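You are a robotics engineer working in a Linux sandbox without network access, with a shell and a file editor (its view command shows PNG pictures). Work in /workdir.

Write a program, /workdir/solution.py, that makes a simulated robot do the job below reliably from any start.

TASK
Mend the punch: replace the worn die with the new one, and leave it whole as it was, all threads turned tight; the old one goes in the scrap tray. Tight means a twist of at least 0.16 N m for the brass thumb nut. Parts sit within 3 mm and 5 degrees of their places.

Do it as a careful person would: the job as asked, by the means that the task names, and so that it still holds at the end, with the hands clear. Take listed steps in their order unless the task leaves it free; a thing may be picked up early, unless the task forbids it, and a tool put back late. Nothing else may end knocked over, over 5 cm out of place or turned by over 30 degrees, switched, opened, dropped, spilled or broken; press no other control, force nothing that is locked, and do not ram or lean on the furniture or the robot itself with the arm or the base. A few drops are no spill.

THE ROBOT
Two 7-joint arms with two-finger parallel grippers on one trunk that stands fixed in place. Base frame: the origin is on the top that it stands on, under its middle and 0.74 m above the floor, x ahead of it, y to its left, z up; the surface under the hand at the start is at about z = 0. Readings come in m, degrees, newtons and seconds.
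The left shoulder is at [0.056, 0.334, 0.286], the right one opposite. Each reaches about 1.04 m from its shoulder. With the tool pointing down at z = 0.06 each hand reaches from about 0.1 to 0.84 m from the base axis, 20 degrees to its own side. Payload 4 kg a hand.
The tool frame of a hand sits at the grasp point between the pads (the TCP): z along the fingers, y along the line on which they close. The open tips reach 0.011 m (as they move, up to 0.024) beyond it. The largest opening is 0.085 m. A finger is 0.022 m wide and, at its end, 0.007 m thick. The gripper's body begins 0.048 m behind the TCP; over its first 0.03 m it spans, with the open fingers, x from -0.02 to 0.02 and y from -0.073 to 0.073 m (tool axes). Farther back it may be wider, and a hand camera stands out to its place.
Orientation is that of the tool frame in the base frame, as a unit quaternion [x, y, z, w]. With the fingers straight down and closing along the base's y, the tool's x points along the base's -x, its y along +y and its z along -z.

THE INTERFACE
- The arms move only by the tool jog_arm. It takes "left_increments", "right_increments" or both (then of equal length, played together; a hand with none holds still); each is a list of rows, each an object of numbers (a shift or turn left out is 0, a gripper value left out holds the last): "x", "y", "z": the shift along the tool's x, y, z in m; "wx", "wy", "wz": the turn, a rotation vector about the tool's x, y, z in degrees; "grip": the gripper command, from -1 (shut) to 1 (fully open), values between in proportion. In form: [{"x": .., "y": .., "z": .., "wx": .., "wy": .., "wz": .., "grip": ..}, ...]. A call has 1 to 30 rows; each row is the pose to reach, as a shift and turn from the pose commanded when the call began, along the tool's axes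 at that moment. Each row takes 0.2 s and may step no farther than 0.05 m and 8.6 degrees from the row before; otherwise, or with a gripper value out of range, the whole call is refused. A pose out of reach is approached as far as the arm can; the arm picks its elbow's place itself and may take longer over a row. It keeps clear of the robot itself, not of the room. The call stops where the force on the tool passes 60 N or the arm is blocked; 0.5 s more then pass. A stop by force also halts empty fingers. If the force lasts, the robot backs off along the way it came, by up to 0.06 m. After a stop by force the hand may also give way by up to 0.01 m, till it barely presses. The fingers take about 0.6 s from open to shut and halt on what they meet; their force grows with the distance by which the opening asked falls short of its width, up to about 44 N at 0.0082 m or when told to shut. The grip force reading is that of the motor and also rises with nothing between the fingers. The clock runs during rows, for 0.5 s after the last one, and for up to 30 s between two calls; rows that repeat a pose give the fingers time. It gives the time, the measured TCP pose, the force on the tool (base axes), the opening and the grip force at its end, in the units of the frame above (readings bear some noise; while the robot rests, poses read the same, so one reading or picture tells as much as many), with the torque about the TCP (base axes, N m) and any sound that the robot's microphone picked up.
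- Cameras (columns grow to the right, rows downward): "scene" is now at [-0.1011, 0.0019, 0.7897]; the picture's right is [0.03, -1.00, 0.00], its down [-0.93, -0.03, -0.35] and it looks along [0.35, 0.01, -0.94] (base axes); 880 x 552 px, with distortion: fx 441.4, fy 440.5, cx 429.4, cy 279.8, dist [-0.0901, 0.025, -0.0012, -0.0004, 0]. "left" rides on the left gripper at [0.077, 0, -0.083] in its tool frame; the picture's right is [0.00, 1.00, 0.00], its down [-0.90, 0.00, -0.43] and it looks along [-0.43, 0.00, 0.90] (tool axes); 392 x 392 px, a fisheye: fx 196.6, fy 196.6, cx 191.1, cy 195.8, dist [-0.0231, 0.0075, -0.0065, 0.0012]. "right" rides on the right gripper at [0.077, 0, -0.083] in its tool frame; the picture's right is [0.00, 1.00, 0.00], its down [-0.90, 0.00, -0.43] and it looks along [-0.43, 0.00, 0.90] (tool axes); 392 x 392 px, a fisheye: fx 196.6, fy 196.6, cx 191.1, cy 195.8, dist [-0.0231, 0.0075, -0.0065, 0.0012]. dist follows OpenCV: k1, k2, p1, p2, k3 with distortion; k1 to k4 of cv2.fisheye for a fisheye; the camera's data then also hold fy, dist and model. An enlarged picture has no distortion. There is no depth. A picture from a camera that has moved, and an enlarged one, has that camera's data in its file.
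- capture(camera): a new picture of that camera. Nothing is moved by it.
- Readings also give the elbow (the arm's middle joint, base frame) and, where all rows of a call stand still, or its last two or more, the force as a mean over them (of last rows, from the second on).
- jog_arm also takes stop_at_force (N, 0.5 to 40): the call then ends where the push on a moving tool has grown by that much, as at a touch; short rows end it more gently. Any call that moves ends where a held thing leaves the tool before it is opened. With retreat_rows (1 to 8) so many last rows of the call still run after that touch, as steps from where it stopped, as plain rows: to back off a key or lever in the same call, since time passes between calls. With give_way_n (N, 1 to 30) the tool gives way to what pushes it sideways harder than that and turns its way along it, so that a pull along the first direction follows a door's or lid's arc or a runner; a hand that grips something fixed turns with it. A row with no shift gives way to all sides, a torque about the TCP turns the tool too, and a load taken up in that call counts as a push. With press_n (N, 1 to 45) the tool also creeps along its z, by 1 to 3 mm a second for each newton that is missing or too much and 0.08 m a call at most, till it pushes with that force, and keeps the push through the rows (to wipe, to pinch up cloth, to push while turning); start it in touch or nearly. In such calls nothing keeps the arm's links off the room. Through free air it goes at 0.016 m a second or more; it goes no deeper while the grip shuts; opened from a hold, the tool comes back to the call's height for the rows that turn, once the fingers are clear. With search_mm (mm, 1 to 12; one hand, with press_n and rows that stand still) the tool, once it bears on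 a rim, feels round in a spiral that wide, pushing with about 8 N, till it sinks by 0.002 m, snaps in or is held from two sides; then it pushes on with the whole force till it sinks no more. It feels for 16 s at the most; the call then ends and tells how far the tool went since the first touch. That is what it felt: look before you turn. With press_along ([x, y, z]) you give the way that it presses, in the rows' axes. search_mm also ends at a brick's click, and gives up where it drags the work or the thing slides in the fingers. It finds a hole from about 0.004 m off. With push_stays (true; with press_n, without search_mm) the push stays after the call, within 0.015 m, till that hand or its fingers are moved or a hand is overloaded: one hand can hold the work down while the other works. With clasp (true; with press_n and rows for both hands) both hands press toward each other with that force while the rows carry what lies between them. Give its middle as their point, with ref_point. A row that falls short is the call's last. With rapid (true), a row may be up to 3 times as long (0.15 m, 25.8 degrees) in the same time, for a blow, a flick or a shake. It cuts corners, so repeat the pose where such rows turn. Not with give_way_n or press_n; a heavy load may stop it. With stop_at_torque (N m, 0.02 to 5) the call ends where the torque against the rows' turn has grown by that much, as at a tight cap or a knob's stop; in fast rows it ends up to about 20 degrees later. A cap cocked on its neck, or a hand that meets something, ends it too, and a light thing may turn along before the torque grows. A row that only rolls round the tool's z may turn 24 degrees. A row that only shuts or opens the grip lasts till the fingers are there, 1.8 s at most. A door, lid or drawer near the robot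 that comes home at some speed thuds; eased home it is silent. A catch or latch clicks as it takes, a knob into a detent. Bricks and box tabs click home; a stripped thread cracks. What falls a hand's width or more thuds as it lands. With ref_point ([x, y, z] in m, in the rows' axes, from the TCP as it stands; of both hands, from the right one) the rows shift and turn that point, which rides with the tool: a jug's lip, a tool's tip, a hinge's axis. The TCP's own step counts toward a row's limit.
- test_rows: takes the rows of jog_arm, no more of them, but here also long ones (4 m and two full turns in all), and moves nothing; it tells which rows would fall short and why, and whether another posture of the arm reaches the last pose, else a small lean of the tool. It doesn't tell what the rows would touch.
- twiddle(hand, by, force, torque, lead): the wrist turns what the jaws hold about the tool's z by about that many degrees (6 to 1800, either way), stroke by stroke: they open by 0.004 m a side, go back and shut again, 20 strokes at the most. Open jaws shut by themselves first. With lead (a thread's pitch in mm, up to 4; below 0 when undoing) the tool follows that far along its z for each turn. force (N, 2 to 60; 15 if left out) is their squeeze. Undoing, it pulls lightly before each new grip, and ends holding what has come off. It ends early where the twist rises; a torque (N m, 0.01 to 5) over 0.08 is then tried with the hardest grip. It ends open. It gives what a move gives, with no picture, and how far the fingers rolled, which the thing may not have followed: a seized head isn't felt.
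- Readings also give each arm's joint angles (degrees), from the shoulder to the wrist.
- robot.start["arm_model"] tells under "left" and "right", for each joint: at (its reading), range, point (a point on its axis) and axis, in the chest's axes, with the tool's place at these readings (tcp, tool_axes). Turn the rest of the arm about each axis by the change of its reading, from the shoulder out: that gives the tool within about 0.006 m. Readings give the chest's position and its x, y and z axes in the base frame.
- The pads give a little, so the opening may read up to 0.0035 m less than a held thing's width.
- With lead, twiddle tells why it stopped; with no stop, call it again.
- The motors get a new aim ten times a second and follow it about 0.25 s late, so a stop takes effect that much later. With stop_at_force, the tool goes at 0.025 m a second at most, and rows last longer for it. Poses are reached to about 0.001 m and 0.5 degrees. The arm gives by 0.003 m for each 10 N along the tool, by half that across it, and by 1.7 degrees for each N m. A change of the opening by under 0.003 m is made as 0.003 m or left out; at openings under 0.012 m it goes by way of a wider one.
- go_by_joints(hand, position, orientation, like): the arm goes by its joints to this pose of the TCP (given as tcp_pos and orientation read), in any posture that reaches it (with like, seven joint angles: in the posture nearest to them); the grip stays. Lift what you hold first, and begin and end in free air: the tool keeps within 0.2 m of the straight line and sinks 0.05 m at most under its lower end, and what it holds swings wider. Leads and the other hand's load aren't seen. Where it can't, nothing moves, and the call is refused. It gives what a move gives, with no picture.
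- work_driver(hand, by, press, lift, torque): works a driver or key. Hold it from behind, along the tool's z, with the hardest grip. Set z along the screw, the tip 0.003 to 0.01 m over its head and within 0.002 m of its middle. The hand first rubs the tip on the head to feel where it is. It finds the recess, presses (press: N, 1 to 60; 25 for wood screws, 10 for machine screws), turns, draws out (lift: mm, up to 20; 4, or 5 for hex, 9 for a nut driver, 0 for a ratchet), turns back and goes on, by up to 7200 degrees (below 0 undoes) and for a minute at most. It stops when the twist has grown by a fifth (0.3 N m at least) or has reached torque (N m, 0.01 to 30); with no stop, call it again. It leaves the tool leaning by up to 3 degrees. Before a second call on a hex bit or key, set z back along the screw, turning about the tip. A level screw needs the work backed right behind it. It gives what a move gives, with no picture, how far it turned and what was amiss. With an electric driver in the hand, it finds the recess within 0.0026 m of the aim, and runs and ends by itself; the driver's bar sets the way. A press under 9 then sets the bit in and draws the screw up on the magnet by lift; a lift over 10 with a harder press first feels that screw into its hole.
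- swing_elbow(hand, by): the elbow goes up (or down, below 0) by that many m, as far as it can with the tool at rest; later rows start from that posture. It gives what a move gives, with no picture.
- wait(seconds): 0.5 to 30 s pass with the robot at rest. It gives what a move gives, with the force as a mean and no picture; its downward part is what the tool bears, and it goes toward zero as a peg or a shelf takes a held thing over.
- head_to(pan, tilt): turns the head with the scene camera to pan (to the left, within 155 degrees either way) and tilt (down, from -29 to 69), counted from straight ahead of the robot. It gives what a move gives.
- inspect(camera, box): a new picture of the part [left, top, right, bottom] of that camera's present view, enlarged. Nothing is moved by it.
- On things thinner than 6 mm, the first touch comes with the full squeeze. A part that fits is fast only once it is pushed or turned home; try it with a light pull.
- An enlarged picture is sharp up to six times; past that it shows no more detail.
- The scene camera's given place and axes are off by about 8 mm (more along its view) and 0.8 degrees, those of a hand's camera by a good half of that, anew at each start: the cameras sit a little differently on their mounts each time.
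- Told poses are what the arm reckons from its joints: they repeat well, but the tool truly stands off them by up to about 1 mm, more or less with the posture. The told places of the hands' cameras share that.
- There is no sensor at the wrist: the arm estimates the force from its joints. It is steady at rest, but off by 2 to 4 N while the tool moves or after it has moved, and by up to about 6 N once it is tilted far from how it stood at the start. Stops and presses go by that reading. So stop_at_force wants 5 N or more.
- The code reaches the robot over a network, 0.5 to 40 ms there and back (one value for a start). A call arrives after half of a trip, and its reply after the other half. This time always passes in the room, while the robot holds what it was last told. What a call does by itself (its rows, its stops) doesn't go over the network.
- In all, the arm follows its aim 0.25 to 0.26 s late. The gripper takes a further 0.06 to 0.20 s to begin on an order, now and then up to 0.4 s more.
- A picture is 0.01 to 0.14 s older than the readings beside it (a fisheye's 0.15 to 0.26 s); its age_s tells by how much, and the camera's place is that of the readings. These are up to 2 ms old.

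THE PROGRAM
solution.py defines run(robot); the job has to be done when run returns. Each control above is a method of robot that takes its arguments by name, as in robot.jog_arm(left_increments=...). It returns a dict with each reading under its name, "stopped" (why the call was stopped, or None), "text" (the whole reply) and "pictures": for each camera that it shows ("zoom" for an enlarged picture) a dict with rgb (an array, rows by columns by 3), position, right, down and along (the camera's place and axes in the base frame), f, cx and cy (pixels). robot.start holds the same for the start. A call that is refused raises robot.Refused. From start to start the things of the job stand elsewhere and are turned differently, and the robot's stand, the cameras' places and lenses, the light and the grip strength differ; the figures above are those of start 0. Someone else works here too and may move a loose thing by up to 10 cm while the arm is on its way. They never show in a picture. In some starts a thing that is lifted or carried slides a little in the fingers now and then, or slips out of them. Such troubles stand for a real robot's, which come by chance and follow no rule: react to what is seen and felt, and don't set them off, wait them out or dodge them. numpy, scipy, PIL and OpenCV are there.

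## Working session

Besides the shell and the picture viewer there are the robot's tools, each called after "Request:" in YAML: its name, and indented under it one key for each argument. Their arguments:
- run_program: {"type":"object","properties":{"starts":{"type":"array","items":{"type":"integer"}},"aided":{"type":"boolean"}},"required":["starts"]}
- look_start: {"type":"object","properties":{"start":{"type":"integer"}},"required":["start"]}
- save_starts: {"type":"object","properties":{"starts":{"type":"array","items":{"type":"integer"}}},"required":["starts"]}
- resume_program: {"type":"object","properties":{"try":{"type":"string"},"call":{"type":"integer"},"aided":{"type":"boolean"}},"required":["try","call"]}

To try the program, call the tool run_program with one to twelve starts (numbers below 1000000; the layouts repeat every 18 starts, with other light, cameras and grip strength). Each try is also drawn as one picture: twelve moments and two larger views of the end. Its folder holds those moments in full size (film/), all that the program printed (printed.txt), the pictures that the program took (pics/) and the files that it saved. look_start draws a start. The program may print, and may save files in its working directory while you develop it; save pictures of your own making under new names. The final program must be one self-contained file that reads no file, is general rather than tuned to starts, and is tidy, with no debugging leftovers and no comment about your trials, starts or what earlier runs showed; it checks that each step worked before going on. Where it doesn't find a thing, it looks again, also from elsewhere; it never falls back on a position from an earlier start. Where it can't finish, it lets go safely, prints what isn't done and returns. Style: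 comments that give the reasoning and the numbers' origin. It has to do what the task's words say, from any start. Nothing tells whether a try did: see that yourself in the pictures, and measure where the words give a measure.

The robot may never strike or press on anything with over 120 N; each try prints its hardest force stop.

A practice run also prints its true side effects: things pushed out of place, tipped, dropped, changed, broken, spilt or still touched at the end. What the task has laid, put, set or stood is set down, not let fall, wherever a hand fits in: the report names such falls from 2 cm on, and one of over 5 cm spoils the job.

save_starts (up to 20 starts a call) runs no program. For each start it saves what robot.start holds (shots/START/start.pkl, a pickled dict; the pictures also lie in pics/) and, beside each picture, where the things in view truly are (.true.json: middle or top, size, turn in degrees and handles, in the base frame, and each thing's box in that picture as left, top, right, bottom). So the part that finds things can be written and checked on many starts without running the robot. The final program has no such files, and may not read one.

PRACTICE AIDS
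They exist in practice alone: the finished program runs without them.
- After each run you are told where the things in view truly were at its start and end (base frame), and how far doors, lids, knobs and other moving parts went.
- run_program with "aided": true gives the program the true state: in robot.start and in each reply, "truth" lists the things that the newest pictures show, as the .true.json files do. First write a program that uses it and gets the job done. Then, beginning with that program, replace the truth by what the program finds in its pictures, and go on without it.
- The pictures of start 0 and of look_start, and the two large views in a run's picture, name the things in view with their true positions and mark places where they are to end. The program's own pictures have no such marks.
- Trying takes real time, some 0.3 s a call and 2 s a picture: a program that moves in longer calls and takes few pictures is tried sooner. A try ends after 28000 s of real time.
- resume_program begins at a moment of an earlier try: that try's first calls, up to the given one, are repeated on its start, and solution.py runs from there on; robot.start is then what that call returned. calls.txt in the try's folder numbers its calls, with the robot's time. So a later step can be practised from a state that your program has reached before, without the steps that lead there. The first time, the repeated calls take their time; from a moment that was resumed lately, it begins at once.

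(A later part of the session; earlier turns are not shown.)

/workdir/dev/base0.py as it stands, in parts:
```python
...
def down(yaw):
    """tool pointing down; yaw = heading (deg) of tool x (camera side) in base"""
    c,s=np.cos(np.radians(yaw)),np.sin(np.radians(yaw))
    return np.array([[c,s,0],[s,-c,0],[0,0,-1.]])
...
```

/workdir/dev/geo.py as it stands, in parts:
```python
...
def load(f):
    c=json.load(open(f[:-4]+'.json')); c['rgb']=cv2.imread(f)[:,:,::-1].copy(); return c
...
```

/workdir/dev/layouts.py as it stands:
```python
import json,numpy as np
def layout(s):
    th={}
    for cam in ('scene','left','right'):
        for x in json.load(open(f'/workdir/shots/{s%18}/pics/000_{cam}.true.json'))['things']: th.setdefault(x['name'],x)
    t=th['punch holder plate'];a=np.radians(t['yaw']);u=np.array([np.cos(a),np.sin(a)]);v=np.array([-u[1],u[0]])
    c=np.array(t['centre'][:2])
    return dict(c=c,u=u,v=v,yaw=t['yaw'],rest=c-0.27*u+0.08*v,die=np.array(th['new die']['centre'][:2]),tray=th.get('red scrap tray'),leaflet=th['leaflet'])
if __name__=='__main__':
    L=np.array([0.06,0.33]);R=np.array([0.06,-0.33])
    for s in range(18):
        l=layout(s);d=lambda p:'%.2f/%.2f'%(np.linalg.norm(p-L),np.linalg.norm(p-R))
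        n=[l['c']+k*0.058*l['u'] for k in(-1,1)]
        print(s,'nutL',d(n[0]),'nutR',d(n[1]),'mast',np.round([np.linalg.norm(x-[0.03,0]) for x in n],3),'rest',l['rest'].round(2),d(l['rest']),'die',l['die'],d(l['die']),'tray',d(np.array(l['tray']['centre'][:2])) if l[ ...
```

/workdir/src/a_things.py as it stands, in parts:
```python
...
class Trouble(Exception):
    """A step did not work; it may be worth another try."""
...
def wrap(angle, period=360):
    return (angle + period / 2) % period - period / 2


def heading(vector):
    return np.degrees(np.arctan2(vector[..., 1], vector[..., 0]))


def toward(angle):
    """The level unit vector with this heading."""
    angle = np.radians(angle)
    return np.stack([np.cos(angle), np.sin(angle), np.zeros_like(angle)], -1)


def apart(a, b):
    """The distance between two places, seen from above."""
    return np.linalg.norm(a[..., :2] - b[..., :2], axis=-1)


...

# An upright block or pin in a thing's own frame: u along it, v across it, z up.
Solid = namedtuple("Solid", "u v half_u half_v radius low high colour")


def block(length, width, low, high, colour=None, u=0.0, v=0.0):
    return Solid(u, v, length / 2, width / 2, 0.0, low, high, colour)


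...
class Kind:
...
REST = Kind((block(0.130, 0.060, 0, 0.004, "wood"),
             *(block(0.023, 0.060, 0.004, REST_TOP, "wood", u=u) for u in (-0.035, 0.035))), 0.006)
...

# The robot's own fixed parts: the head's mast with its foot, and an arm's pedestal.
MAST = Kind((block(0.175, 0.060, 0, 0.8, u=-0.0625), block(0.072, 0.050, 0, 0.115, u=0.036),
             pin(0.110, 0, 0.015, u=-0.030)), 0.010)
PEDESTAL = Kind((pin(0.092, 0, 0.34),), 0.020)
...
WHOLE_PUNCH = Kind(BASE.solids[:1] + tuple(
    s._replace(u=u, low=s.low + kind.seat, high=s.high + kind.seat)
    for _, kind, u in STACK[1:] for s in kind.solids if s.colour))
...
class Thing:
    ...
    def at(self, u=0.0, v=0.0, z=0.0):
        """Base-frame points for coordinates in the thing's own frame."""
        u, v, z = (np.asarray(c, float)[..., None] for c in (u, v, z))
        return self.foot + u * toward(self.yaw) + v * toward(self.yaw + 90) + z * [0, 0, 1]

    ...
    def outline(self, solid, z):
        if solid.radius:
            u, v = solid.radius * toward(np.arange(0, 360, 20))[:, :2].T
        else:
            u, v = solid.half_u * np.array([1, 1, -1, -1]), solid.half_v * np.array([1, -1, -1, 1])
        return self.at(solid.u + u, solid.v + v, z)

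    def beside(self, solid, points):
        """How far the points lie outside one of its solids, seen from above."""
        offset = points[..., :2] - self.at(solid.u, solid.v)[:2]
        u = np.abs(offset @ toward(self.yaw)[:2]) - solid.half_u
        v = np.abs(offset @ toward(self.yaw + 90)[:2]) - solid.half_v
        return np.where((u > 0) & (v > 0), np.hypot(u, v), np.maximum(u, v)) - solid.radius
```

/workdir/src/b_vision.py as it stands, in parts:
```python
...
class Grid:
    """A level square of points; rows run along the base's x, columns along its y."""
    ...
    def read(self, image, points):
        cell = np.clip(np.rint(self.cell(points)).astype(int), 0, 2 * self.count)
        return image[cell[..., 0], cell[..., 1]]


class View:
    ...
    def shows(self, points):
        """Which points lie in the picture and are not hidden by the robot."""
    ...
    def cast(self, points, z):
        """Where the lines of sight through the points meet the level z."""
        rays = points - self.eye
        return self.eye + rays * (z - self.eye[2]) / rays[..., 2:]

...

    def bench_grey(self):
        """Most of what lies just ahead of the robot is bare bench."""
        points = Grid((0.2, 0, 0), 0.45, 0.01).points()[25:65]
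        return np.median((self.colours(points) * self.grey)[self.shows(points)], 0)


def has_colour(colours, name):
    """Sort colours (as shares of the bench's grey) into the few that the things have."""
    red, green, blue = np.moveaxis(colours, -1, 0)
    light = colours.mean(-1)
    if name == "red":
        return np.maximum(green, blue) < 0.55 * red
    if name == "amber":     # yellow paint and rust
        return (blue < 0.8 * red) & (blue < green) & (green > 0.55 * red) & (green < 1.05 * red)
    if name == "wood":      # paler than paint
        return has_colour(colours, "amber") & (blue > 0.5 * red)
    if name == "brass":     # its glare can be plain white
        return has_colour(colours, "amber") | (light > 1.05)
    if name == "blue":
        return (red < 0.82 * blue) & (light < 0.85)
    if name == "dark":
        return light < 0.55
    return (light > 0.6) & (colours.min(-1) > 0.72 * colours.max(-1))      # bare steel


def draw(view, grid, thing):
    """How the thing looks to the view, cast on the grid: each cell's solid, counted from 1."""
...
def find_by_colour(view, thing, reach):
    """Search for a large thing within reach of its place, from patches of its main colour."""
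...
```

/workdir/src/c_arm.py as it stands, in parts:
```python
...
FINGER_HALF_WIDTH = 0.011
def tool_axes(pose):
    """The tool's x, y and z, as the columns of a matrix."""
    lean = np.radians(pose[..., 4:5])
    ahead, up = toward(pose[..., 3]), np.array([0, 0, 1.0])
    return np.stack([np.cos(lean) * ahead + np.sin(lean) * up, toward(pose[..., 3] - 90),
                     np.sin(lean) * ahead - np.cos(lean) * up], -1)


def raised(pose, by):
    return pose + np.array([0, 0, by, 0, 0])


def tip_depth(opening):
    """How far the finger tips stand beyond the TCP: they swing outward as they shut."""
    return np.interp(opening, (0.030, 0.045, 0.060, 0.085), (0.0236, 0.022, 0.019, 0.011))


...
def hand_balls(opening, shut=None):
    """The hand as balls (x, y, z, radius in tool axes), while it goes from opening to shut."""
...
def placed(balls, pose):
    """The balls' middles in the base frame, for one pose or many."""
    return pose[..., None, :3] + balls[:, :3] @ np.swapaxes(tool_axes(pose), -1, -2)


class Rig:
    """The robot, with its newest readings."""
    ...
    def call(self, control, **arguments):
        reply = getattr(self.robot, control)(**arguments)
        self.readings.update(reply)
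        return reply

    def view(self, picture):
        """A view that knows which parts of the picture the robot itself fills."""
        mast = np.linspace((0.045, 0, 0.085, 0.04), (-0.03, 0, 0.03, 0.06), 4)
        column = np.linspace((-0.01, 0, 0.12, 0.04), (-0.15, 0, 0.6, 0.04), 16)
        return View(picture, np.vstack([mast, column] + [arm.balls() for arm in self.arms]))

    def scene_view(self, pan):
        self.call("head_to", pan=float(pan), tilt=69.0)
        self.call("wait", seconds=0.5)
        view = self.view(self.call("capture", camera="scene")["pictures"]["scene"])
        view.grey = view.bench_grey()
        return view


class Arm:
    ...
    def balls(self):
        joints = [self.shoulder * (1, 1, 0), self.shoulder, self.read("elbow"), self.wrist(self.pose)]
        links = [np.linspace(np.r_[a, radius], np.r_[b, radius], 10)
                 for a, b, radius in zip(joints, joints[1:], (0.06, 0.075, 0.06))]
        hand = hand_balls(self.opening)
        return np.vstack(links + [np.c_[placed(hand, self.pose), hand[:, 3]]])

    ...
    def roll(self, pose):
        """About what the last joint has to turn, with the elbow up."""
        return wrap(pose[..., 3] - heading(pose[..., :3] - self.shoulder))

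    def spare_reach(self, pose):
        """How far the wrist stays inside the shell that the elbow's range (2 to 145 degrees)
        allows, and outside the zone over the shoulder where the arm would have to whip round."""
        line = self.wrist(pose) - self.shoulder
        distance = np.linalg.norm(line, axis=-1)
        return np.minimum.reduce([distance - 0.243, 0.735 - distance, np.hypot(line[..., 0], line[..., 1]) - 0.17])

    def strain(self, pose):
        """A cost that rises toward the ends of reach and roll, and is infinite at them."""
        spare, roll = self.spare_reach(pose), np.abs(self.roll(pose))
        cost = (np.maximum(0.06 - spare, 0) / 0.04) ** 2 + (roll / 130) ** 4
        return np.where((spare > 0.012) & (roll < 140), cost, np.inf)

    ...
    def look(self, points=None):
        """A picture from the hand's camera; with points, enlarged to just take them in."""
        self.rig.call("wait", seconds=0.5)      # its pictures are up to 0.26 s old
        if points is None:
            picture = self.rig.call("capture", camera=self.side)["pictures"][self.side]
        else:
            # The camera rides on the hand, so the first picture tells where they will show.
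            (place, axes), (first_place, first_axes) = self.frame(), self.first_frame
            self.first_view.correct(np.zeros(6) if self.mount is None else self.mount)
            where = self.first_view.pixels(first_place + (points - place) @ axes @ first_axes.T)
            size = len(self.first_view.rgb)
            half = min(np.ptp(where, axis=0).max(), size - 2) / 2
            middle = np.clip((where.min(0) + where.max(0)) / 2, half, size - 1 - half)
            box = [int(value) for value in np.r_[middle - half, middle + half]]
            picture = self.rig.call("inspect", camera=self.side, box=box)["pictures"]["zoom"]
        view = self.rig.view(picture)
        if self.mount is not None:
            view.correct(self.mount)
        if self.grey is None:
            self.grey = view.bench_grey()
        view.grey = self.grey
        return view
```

```bash
cd /workdir && python3 - <<'E'
import sys; sys.path.insert(0,'dev')
from layouts import layout
import numpy as np
for s in range(18):
    l=layout(s); lf=l['leaflet']; a=np.radians(lf['yaw']); u=np.array([np.cos(a),np.sin(a)]); v=np.array([-u[1],u[0]]); c=np.array(lf['centre'][:2])
    f=lambda p:'(side %.3f front %.3f)'%(abs((p-c)@u)-0.21,-(p-c)@v-0.0965)
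    print(s,'rest',f(l['rest']),'dR %.3f dL %.3f'%(np.linalg.norm(l['rest']-[0.06,-0.33]),np.linalg.norm(l['rest']-[0.06,0.33])),'punch',f(l['c']),'die',f(l['die']))
E
```

```text
0 rest (side -0.021 front 0.101) dR 0.726 dL 0.161 punch (side -0.122 front 0.152) die (side 0.122 front 0.233)
1 rest (side -0.030 front 0.149) dR 0.604 dL 0.199 punch (side -0.112 front 0.196) die (side 0.038 front 0.307)
2 rest (side 0.125 front 0.060) dR 0.704 dL 0.205 punch (side -0.142 front 0.149) die (side -0.135 front 0.196)
3 rest (side 0.129 front 0.157) dR 0.614 dL 0.256 punch (side -0.151 front 0.189) die (side -0.087 front 0.301)
4 rest (side -0.034 front 0.074) dR 0.723 dL 0.119 punch (side -0.131 front 0.195) die (side -0.116 front 0.085)
5 rest (side 0.104 front 0.098) dR 0.362 dL 0.312 punch (side -0.156 front 0.206) die (side -0.193 front 0.109)
6 rest (side 0.144 front 0.017) dR 0.735 dL 0.239 punch (side -0.099 front 0.160) die (side -0.063 front 0.060)
7 rest (side 0.065 front 0.182) dR 0.705 dL 0.103 punch (side -0.204 front 0.204) die (side -0.204 front 0.114)
8 rest (side 0.099 front 0.057) dR 0.722 dL 0.180 punch (side -0.151 front 0.188) die (side -0.172 front 0.120)
9 rest (side 0.047 front 0.110) dR 0.723 dL 0.171 punch (side -0.200 front 0.200) die (side -0.063 front 0.125)
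10 rest (side 0.127 front 0.071) dR 0.736 dL 0.119 punch (side -0.143 front 0.151) die (side -0.097 front 0.206)
11 rest (side 0.145 front 0.088) dR 0.756 dL 0.249 punch (side -0.127 front 0.158) die (side -0.178 front 0.298)
12 rest (side -0.002 front 0.121) dR 0.708 dL 0.255 punch (side -0.154 front 0.220) die (side -0.175 front 0.135)
13 rest (side 0.012 front 0.117) dR 0.737 dL 0.178 punch (side -0.159 front 0.188) die (side 0.156 front 0.244)
14 rest (side 0.065 front 0.160) dR 0.759 dL 0.147 punch (side -0.204 front 0.177) die (side -0.063 front 0.133)
15 rest (side 0.052 front 0.094) dR 0.386 dL 0.349 punch (side -0.192 front 0.126) die (side -0.027 front 0.077)
16 rest (side -0.009 front 0.050) dR 0.784 dL 0.219 punch (side -0.164 front 0.184) die (side -0.019 front 0.162)
17 rest (side -0.034 front 0.047) dR 0.481 dL 0.259 punch (side -0.124 front 0.150) die (side -0.148 front 0.187)
```

```bash
cd /workdir && python3 - <<'E'
p='src/a_things.py'; s=open(p).read()
s=s.replace('''# An upright block or pin in a thing's own frame: u along it, v across it, z up.
Solid = namedtuple("Solid", "u v half_u half_v radius low high colour")
''','''# An upright block or pin in a thing's own frame: u along it, v across it, z up.
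# With a taper, half_v shrinks by that much for each m of height.
Solid = namedtuple("Solid", "u v half_u half_v radius low high colour taper", defaults=(0.0,))
''')
s=s.replace('''
# The robot's own fixed parts''','''LEAFLET = Kind((block(0.420, 0.193, 0, 0.265)._replace(taper=0.193 / 2 / 0.265),), 0.006)    # a tent card
WALL = Kind((block(3.0, 1.0, 0, 2.0, v=0.5),), 0.02)

# The robot's own fixed parts''')
s=s.replace('''            u, v = solid.half_u * np.array([1, 1, -1, -1]), solid.half_v * np.array([1, -1, -1, 1])
''','''            u = solid.half_u * np.array([1, 1, -1, -1])
            v = (solid.half_v - solid.taper * z) * np.array([1, -1, -1, 1])
''')
s=s.replace('''        v = np.abs(offset @ toward(self.yaw + 90)[:2]) - solid.half_v
''','''        v = np.abs(offset @ toward(self.yaw + 90)[:2]) - solid.half_v
        if solid.taper:
            v += solid.taper * np.minimum(points[..., 2], solid.high)
''').replace('"""How far the points lie outside one of its solids, seen from above."""','"""How far the points lie to the side of one of its solids."""')
open(p,'w').write(s)

p='src/b_vision.py'; s=open(p).read()
old=s[s.index("    def bench_grey(self):"):s.index("def has_colour(")]
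s=s.replace(old,'''    def balance(self, points=None):
        """Take the grey from points of bare bench; most of what lies just ahead of the robot is."""
        if points is None:
            points = Grid((0.2, 0, 0), 0.45, 0.01).points()[25:65].reshape(-1, 3)
        self.grey = np.median((self.colours(points[None])[0] * self.grey)[self.shows(points)], 0)
        return self


''')
open(p,'w').write(s)

p='src/c_arm.py'; s=open(p).read()
s=s.replace('''        view = self.view(self.call("capture", camera="scene")["pictures"]["scene"])
        view.grey = view.bench_grey()
        return view
''','''        return self.view(self.call("capture", camera="scene")["pictures"]["scene"]).balance()
''').replace('''        if self.grey is None:
            self.grey = view.bench_grey()
        view.grey = self.grey
''','''        if self.grey is not None:
            view.grey = self.grey
''')
open(p,'w').write(s)
E
cat >> src/b_vision.py <<'E'


def plain_cells(view, grid):
    """Where the view shows something smooth and grey, as the bare bench is."""
    colours = view.colours(grid.points())
    slopes = np.gradient(cv2.GaussianBlur(np.log(colours + 0.05), (0, 0), 0.8), grid.step, axis=(0, 1))
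    # Shading and grain change the bench's brightness by under 0.7 % a mm; edges by more.
    return (np.hypot(*slopes).mean(-1) < 7) & has_colour(colours, "steel")


def grown(mask, by, grid):
    return ndimage.distance_transform_edt(~mask) * grid.step <= by


def find_leaflet(view, punch):
    """The leaflet stands behind the punch and faces it: a large patch of print with bare
    bench before and beside it. Returns a score of up to 1 and the leaflet."""
    grid = Grid(punch.at(v=0.3), 0.75, 0.003)
    printed = ~grown(~grown(~plain_cells(view, grid), 0.02, grid), 0.02, grid)
    evidence = view.shows(grid.points()) * (2.0 * printed - 1)
    body = LEAFLET.body

    def border(u, v, yaw, inset):
        """Points along the foot and the sides of its face, for many places at once."""
        along = np.linspace(-0.95, 0.95, 24)
        side = np.r_[along * body.half_u, np.sign(along) * (body.half_u - inset)]
        up = np.r_[np.full(24, inset), np.abs(along) * 0.15]
        back = np.where(up > 0, up * body.taper, up) - body.half_v
        return (punch.at(u, v)[:, None] + side[:, None] * toward(yaw)[:, None]
                + back[:, None] * toward(yaw + 90)[:, None] + np.maximum(up, 0)[:, None] * [0, 0, 1])

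    def around(middle, half, step):
        axes = [m + np.arange(-h, h + s / 2, s) for m, h, s in zip(middle, half, step)]
        return np.array(list(product(*axes))).T

    places = around((0, 0.33, punch.yaw), (0.36, 0.16, 32), (0.02, 0.01, 4))
    scores = sum(sign * grid.read(evidence, view.cast(border(*places, inset), 0)).mean(1)
                 for sign, inset in ((1, 0.01), (1, 0.04), (-1, -0.02), (-1, -0.03))) / 4
    # The patch takes in the shadow at its foot, so the card's own edges settle the place.
    places = around(places[:, scores.argmax()], (0.032, 0.024, 5), (0.004, 0.002, 0.7))
    step = np.sqrt(view.colours(border(*places, 0.003))) - np.sqrt(view.colours(border(*places, -0.003)))
    u, v, yaw = places[:, np.minimum(step.mean(-1), 0.15).mean(1).argmax()]
    return scores.max(), Thing("leaflet", LEAFLET, punch.at(u, v), yaw)
E
cat src/[a-z]_*.py > dev/core.py
cat > /tmp/t1.py <<'E'
import sys,pickle,time,types
sys.path.insert(0,'dev')
from core import *
from layouts import layout
np.set_printoptions(precision=3,suppress=True)
tiles=[]
for s in range(36):
    st=pickle.load(open(f'shots/{s}/start.pkl','rb')); l=layout(s)
    rig=Rig(types.SimpleNamespace(start=st))
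    v=rig.view(st['pictures']['scene']).balance()
    t=time.time(); o=np.array([0.25,0,0.])
    sp,p=find_by_colour(v,Thing('p',WHOLE_PUNCH,o),0.55); e=p.foot[:2]-l['c']; p.yaw=l['yaw']+wrap(p.yaw-l['yaw'],180)
    sr,r=find_by_colour(v,Thing('p',REST,p.foot),0.35); t1=time.time()
    sl,lf=find_leaflet(v,p); el=lf.foot[:2]-l['leaflet']['centre'][:2]-e
    print(s,'punch %.2f'%sp,e,'rest %.2f'%sr,r and r.foot[:2]-l['rest']-e,'leaf %.2f du %.3f dv %.3f %.0f'%(sl,el@l['u'],el@l['v'],lf.yaw-l['leaflet']['yaw']),'%.1f %.1f'%(t1-t,time.time()-t1))
    if s in (0,1,5,10,15,16):
        g=Grid((0.25,0,0),0.6,0.002); c=np.clip(v.colours(g.points())*170,0,255); c[~v.shows(g.points())]*=(1,.5,1)
        d=draw(v,g,lf)>0; c[d&~ndimage.binary_erosion(d)]=(255,0,0)
        tiles.append(c[::-1,::-1][50:-50].astype(np.uint8))
cv2.imwrite('/tmp/m.png',np.vstack([np.hstack(tiles[:3]),np.hstack(tiles[3:])])[:,:,::-1])
E
python3 /tmp/t1.py
```

```text
0 punch 0.72 [-0.003  0.005] rest 0.54 [-0.007  0.005] leaf 0.90 du -0.004 dv 0.002 1 1.4 0.5
1 punch 0.65 [ 0.002 -0.008] rest 0.72 [-0.003 -0.003] leaf 0.98 du 0.001 dv 0.000 -0 1.1 0.4
2 punch 0.68 [0.001 0.004] rest 0.75 [ 0.001 -0.002] leaf 0.91 du 0.000 dv -0.000 -0 1.2 0.4
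3 punch 0.66 [-0.012  0.01 ] rest 0.64 [-0.004 -0.002] leaf 0.81 du -0.008 dv -0.003 0 1.0 0.4
4 punch 0.63 [ 0.005 -0.006] rest 0.42 [-0.004  0.002] leaf 0.71 du -0.001 dv -0.000 -0 0.8 0.4
5 punch 0.75 [0.005 0.005] rest 0.77 [-0.004 -0.001] leaf 0.98 du -0.006 dv 0.002 1 0.8 0.4
6 punch 0.70 [ 0.014 -0.003] rest 0.69 [0.001 0.003] leaf 0.89 du -0.002 dv 0.007 0 1.5 0.4
7 punch 0.67 [-0.007 -0.003] rest 0.37 [-0.002  0.002] leaf 0.98 du -0.001 dv 0.000 -0 0.9 0.4
8 punch 0.54 [0.008 0.006] rest 0.67 [-0.004  0.004] leaf 0.95 du -0.004 dv -0.000 0 1.3 0.4
9 punch 0.73 [0.018 0.005] rest 0.70 [-0.005  0.009] leaf 0.93 du -0.001 dv 0.006 0 1.4 0.4
10 punch 0.73 [0.007 0.001] rest 0.30 [-0.001  0.003] leaf 0.84 du 0.005 dv 0.001 -1 0.8 0.4
11 punch 0.70 [-0.001  0.01 ] rest 0.55 [-0.003  0.002] leaf 0.82 du -0.003 dv 0.000 0 1.0 0.4
12 punch 0.72 [0.002 0.009] rest 0.72 [-0.001 -0.001] leaf 0.92 du 0.003 dv -0.000 -1 1.1 0.4
13 punch 0.73 [-0.002  0.02 ] rest 0.54 [0.    0.008] leaf 0.92 du 0.001 dv 0.004 -0 1.0 0.4
14 punch 0.71 [0.006 0.004] rest 0.20 [0.004 0.005] leaf 0.89 du 0.004 dv 0.002 0 1.1 0.4
15 punch 0.75 [0.015 0.002] rest 0.84 [0.004 0.001] leaf 0.76 du -0.001 dv 0.005 0 1.3 0.4
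16 punch 0.60 [ 0.    -0.016] rest 0.56 [-0.005 -0.001] leaf 0.79 du -0.005 dv -0.005 1 1.4 0.4
17 punch 0.74 [-0.01   0.001] rest 0.87 [0.001 0.002] leaf 0.75 du -0.005 dv 0.002 1 1.0 0.4
18 punch 0.69 [-0.001 -0.007] rest 0.60 [-0.001  0.003] leaf 0.93 du 0.005 dv 0.003 0 1.4 0.4
19 punch 0.66 [0.014 0.002] rest 0.78 [-0.001 -0.003] leaf 0.95 du 0.001 dv 0.000 -0 1.0 0.4
20 punch 0.77 [0.015 0.008] rest 0.71 [0.005 0.006] leaf 0.90 du 0.005 dv 0.003 -0 1.4 0.4
21 punch 0.72 [ 0.004 -0.014] rest 0.73 [-0.002 -0.   ] leaf 0.81 du 0.000 dv 0.001 0 1.4 0.4
22 punch 0.48 [-0.011 -0.006] rest 0.30 [-0.006  0.   ] leaf 0.70 du -0.005 dv -0.006 0 0.6 0.4
23 punch 0.68 [-0.015  0.023] rest -0.53 [0.128 0.041] leaf 0.96 du -0.003 dv -0.000 0 0.9 0.4
24 punch 0.71 [ 0.004 -0.003] rest 0.72 [-0.003 -0.001] leaf 0.88 du 0.002 dv 0.003 0 1.4 0.4
25 punch 0.67 [ 0.021 -0.009] rest 0.52 [0.002 0.002] leaf 0.93 du 0.004 dv 0.005 0 1.0 0.4
26 punch 0.70 [-0.004 -0.008] rest 0.63 [-0.002 -0.002] leaf 0.98 du 0.004 dv -0.000 0 1.0 0.4
27 punch 0.71 [-0.004 -0.011] rest 0.70 [-0.003 -0.001] leaf 0.94 du 0.004 dv 0.000 -1 1.4 0.4
28 punch 0.69 [0.019 0.005] rest 0.30 [-0.005  0.005] leaf 0.91 du -0.003 dv 0.005 1 1.0 0.4
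29 punch 0.75 [0.013 0.008] rest 0.77 [-0.001  0.004] leaf 0.81 du 0.005 dv 0.002 0 1.4 0.4
30 punch 0.68 [-0.004  0.011] rest 0.70 [0.003 0.003] leaf 0.95 du 0.002 dv 0.005 -0 1.4 0.4
31 punch 0.72 [ 0.008 -0.002] rest 0.58 [0. 0.] leaf 0.91 du 0.001 dv 0.002 -0 1.4 0.4
32 punch 0.67 [ 0.008 -0.004] rest 0.25 [0.    0.005] leaf 0.90 du -0.001 dv 0.001 0 0.9 0.5
33 punch 0.71 [-0.003 -0.01 ] rest 0.79 [-0.002 -0.003] leaf 0.60 du -0.001 dv -0.001 1 1.3 0.4
34 punch 0.65 [ 0.014 -0.008] rest 0.58 [ 0.005 -0.005] leaf 0.80 du 0.005 dv 0.001 -1 1.4 0.4
35 punch 0.68 [0.01  0.003] rest 0.80 [-0.001 -0.004] leaf 0.80 du -0.001 dv 0.000 1 0.9 0.4
```

View /tmp/m.png

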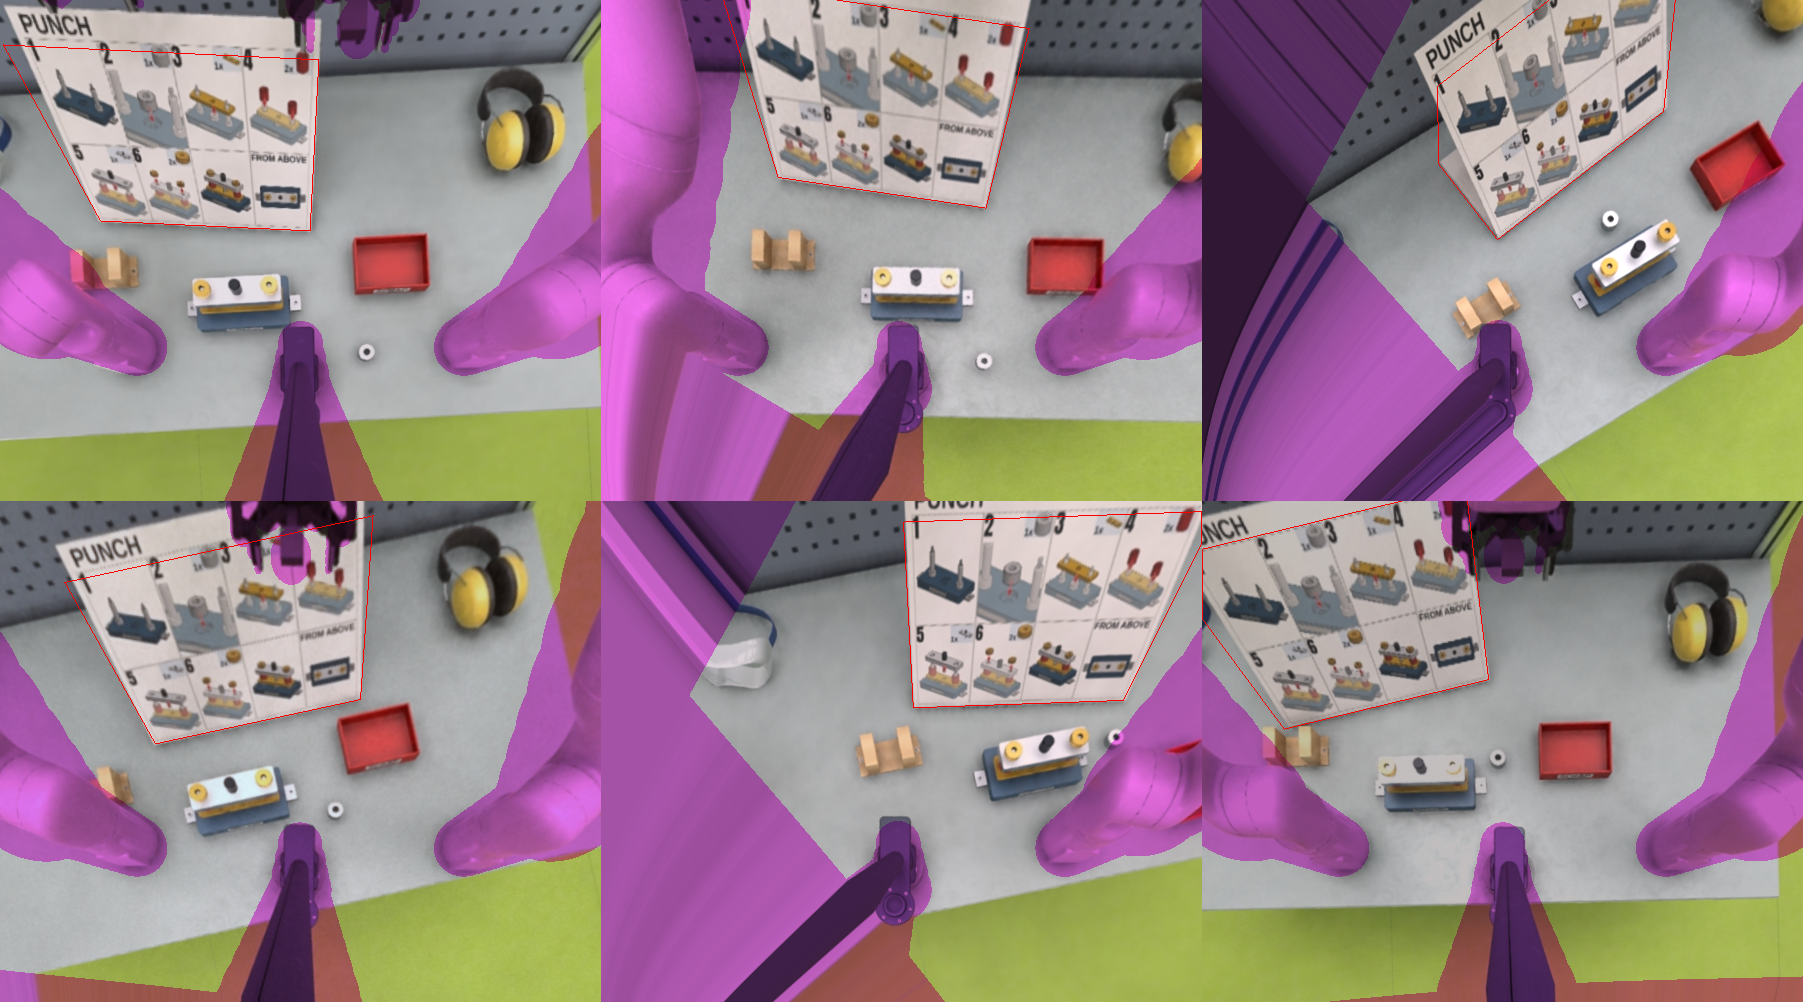

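```bash
cd /workdir && python3 - <<'E'
p='src/a_things.py'; s=open(p).read()
s=s.replace("LEAFLET = Kind((block(0.420, 0.193, 0, 0.265)._replace(taper=0.193 / 2 / 0.265),), 0.006)    # a tent card",
"LEAFLET = Kind((block(0.420, 0.265, 0, 0.265)._replace(taper=0.5),), 0.008)     # an A3 card, propped up")
open(p,'w').write(s)
p='src/b_vision.py'; s=open(p).read()
s=s.replace("around((0, 0.33, punch.yaw)","around((0, 0.36, punch.yaw)")
open(p,'w').write(s)
p='src/c_arm.py'; s=open(p).read()
s=s.replace("(0.06, 0.075, 0.06)","(0.056, 0.065, 0.055)")
open(p,'w').write(s)
E
cat > src/d_room.py <<'E'


# ------------------------------------------------------------------------- planning

class Room:
    """What stands on the bench, and the ways for a hand through it."""

    def __init__(self, rig):
        self.things = [Thing("mast", MAST, np.zeros(3))]
        self.things += [Thing("pedestal", PEDESTAL, arm.shoulder * (1, 1, 0)) for arm in rig.arms]
        self.grid = Grid((0.2, 0, 0), 0.9, 0.003)
        self.bare = np.zeros(self.grid.shape, bool)
        self.room_around = np.zeros(self.grid.shape)

    def note(self, thing):
        self.things = [other for other in self.things if other.name != thing.name] + [thing]
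        return thing

    def chart(self, views, punch):
        """Map the bare bench: smooth grey in one large piece. The wall stands where it ends."""
        grid, points = self.grid, self.grid.points()
        plain = np.any([plain_cells(view, grid) & view.shows(points) for view in views], 0)
        pieces, count = ndimage.label(~grown(~plain, 0.012, grid))
        areas = np.bincount(pieces.ravel(), minlength=count + 1) * grid.step ** 2
        self.bare = grown((pieces > 0) & (areas[pieces] > 0.03), 0.012, grid)
        for view, thing in product(views, self.things):
            if thing.kind is LEAFLET:
                self.bare &= draw(view, grid, thing) == 0
        if not self.bare.any():
            raise Trouble("no bare bench is in view")
        self.room_around = ndimage.distance_transform_edt(self.bare) * grid.step
        back = np.percentile((points[self.bare] - punch.foot) @ toward(punch.yaw + 90), 99.7)
        self.note(Thing("wall", WALL, punch.at(v=back), punch.yaw))

    def gaps(self, points, radii, skip=None, headroom=0.0):
        """The least gap between level discs (the last axis of radii) and each thing but one.
        Headroom is asked of low things only, as a hand cannot rise over the others."""
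        gaps = []
        for thing in self.things:
            if thing is not skip:
                extra = headroom if thing.kind.body.high < 0.2 else 0.0
                gaps.append(np.min([np.maximum(thing.beside(solid, points) - radii - thing.kind.margin - extra / 2,
                                               points[..., 2] - thing.foot[2] - solid.high - extra).min(-1)
                                    for solid in thing.kind.solids], 0))
        return np.stack(gaps, -1)

    def hand_gaps(self, poses, balls, skip=None, headroom=0.0):
        return self.gaps(placed(balls, poses) - balls[:, 3:] * (0, 0, 1), balls[:, 3], skip, headroom)

    def cost(self, arm, poses, balls, skip=None, lift=0.0):
        """How ill each pose suits the arm, which also has to rise from it by lift."""
        cost = np.maximum(arm.strain(poses), arm.strain(raised(poses, lift)))
        near = np.isfinite(cost)
        gaps = self.hand_gaps(poses[near], balls, skip)
        cost[near] += np.where(gaps.min(-1) > 0, (np.maximum(1 - gaps / 0.03, 0) ** 2).sum(-1) * 3, np.inf)
        return cost

    def bench_places(self, part):
        """Free places for a part, as rows of x, y, z, yaw and cost: near by, with room around."""
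        feet = self.grid.points()[::6, ::6][self.room_around[::6, ::6] > 0.03]
        feet = feet[apart(feet, part.foot) < 0.55]
        yaws = (0,) if part.kind.round else np.arange(0, 360, 30)
        places = np.array([(*foot, yaw, 0) for foot in feet for yaw in yaws]).reshape(-1, 5)
        points, radii = underside(part.kind, places[:, :3], places[:, 3])
        room = np.minimum(self.gaps(points - (0, 0, 1), radii, part).min(-1),
                          (self.grid.read(self.room_around, points) - radii).min(-1))
        places[:, 4] = 4 * apart(places, part.foot) + 4 * np.maximum(1 - room / 0.06, 0) ** 2
        return places[room > 0.012]

    def route(self, arm, start, goal, opening, load=None):
        """Poses, one a row, that take the hand from start to goal: up, round the shoulder
        and down. A load is a part with the hand's pose at which it was gripped."""
        balls = hand_balls(opening)
        ends = np.array([start, goal])
        bearings, ranges = heading(ends[:, :3] - arm.shoulder), apart(ends, arm.shoulder)
        rolls = np.array([arm.roll(start), arm.roll(goal)])
        if abs(rolls[0]) > 140:     # near half a turn only the joint tells which way round it is
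            joint = arm.read("joint angles")[6] * np.sign(-arm.shoulder[1])
            rolls[0] = joint + wrap(rolls[0] - joint)
        step = 0.025 if load else 0.04
        level = ends[:, 2].max()
        heights = [z for z in level + np.arange(-0.3, 0.4, 0.02) if ends[:, 2].min() - 0.02 < z < max(0.44, level + 0.01)]
        shapes = product(heights, (0, 0.06, -0.06, 0.12, -0.12), ((0, 1), (0, 0.5), (0.5, 1)))
        for height, bow, turning in sorted(shapes, key=lambda s: abs(s[0] - level) + 3 * abs(s[1]) - 0.1 * np.ptp(s[2])):
            t = np.linspace(0, 1, 41)
            bearing = np.interp(t, (0, 1), bearings)
            way = np.zeros((len(t), 5))
            way[:, :3] = arm.shoulder + np.interp(t, (0, 1), ranges)[:, None] * toward(bearing)
            way[:, :3] += bow * np.sin(np.pi * t)[:, None] * toward(heading(goal - start) + 90)
            way[:, 2] = np.maximum(height, np.interp(t, (0, 1), ends[:, 2]))
            way[:, 3] = bearing + np.interp(t, turning, rolls)
            way[:, 4] = np.interp(t, turning, ends[:, 4])
            if arm.spare_reach(way).min() < min(0.008, arm.spare_reach(start) - 0.001):
                continue
            gaps = self.hand_gaps(way, balls, load and load[0], HEADROOM)
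            if load:
                part, gripped = load
                offset = (part.foot - gripped[:3]) @ tool_axes(gripped)
                discs = underside(part.kind, way[:, :3] + tool_axes(way) @ offset, way[:, 3] - gripped[3] + part.yaw)
                gaps = np.minimum(gaps, self.gaps(*discs, part, HEADROOM))
            # A hand that starts too near something may leave it, but come no nearer.
            if (gaps >= np.minimum(self.hand_gaps(start, balls, load and load[0]) - 0.001, 0)).all():
                return np.vstack([paced(np.array([start, way[0]]), step), paced(way, step),
                                  paced(np.array([way[-1], goal]), step)])
        return None


HEADROOM = 0.018    # in passing: for a part that slides down in the fingers, and for cut corners


def underside(kind, feet, yaws):
    """A part's underside as level discs (middles and radii), at many places."""
    discs = np.array([(solid.u + u, solid.low, solid.radius + 1.2 * solid.half_v) for solid in kind.solids
                      for u in np.unique(np.linspace(-0.85, 0.85, 7) * solid.half_u)])
    return feet[:, None] + discs[:, :1] * toward(yaws)[:, None] + discs[:, 1:2] * (0, 0, 1), discs[:, 2]


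def paced(way, step):
    """The way in rows of at most step and 7 degrees (8.6 are allowed). The last is repeated,
    so that the arm, which follows a row late, does not cut the corner that comes next."""
    way = way.copy()
    way[:, 3] = np.unwrap(way[:, 3], period=360)
    change = np.diff(way, axis=0)
    rows = np.maximum(np.linalg.norm(change[:, :3], axis=1) / step, np.abs(change[:, 3:]).sum(1) / 7)
    rows = np.r_[0, np.cumsum(rows)]
    if rows[-1] < 0.001:
        return way[-1:]
    stops = np.r_[np.linspace(0, rows[-1], int(rows[-1]) + 2)[1:], rows[-1]]
    return np.column_stack([np.interp(stops, rows, column) for column in way.T])


def grip_pose(kind, feet, yaws, lean, tips=None):
    """The hand's poses for gripping a part of this kind that stands at the feet."""
    tips = kind.tips if tips is None else tips
    bite = (kind.body.high - tips) / 2      # from the finger tips to the middle of the contact
    poses = np.zeros(np.shape(yaws) + (5,))
    poses[..., 3], poses[..., 4] = yaws, lean
    tilt = np.radians(lean)
    contact = feet + (0, 0, tips + FINGER_HALF_WIDTH * abs(np.sin(tilt)) + bite * np.cos(tilt))
    poses[..., :3] = contact - (tip_depth(kind.width) - bite) * tool_axes(poses)[..., 2]
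    return poses
E
python3 -c "import numpy,scipy,cv2;print(numpy.__version__,scipy.__version__,cv2.__version__)"; grep -h "pull\|^up\|touch" runs/01[012]*/log.txt runs/01[01]*/printed.txt 2>/dev/null | sed -e "s/ J \[[^]]*\]//" -e 's/ q \[[^]]*\]//' | cut -c1-160 | head -20
```

```text
2.3.5 1.16.1 4.12.0
search t 436.2 p [0.1427, 0.1105, 0.0619] F [3.0, -17.3, 8.5] T [0.28, -0.21, 0.33] w 0.044 44.5 stop None ["right joints allow a turn about the tool's z of: [2
search t 478.7 p [0.1405, 0.1657, 0.0852] F [0.9, -1.0, 3.1] T [0.36, -0.17, 0.1] w 0.0299 43.5 stop None ["right joints allow a turn about the tool's z of: [21
touch t 528.7 p [0.1478, 0.1523, 0.1233] F [-0.9, -1.6, 1.3] T [0.11, -0.29, -0.01] w 0.0 31.2 stop stopped in row 3 (right hand): the force on the tool changed
pull t 102.1 p [0.1943, 0.066, 0.1343] F [0.8, -0.5, -1.4] T [0.14, 0.05, -0.15] w 0.0296 42.5 stop None ["right joints allow a turn about the tool's z of: [290
up t 103.1 p [0.1939, 0.0667, 0.1504] F [0.3, -1.0, -1.7] T [0.15, -0.01, -0.11] w 0.0296 43.1 stop None ["right joints allow a turn about the tool's z of: [290
touch t 105.8 p [0.1943, 0.0666, 0.1301] F [3.3, -2.1, -0.7] T [-0.02, 0.28, -0.09] w 0.0296 42.3 stop stopped in row 7 (right hand): the force on the tool chan
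pull t 126.8 p [0.163, 0.0284, 0.1372] F [-1.9, 0.7, -0.3] T [-0.06, -0.41, -0.1] w 0.0294 38.6 stop None ["right joints allow a turn about the tool's z of: [30
up t 127.7 p [0.1637, 0.0298, 0.1505] F [-0.3, 1.7, -2.4] T [-0.3, 0.0, -0.08] w 0.0294 38.8 stop None ["right joints allow a turn about the tool's z of: [300.0
touch t 130.1 p [0.1623, 0.0291, 0.1355] F [-1.7, -1.3, 0.6] T [0.16, 0.16, 0.06] w 0.0294 38.7 stop stopped in row 6 (right hand): the force on the tool change
pull t 102.9 p [0.1737, 0.0377, 0.1347] F [0.7, 0.0, -0.2] T [0.0, 0.1, -0.07] w 0.0297 33.2 stop None ["right joints allow a turn about the tool's z of: [300.0
up t 103.9 p [0.1725, 0.0384, 0.1496] F [-0.7, 0.2, -0.4] T [0.02, -0.12, -0.06] w 0.0297 32.3 stop None ["right joints allow a turn about the tool's z of: [300
touch t 106.5 p [0.1747, 0.0369, 0.1302] F [3.6, 1.7, 2.8] T [-0.19, 0.07, 0.08] w 0.0297 32.9 stop stopped in row 7 (right hand): the force on the tool changed
pull t 102.4 p [0.1814, 0.0396, 0.1349] F [-1.0, -0.5, -3.3] T [0.03, -0.16, -0.07] w 0.0296 38.1 stop None ["right joints allow a turn about the tool's z of: [
up t 103.3 p [0.1806, 0.0405, 0.1502] F [-0.1, 2.4, -1.6] T [-0.45, 0.03, 0.08] w 0.0296 37.9 stop None ["right joints allow a turn about the tool's z of: [300.
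touch t 106.0 p [0.1807, 0.0399, 0.1307] F [-3.6, 0.6, -1.3] T [0.03, 0.0, 0.06] w 0.0296 37.9 stop stopped in row 7 (right hand): the force on the tool changed
```

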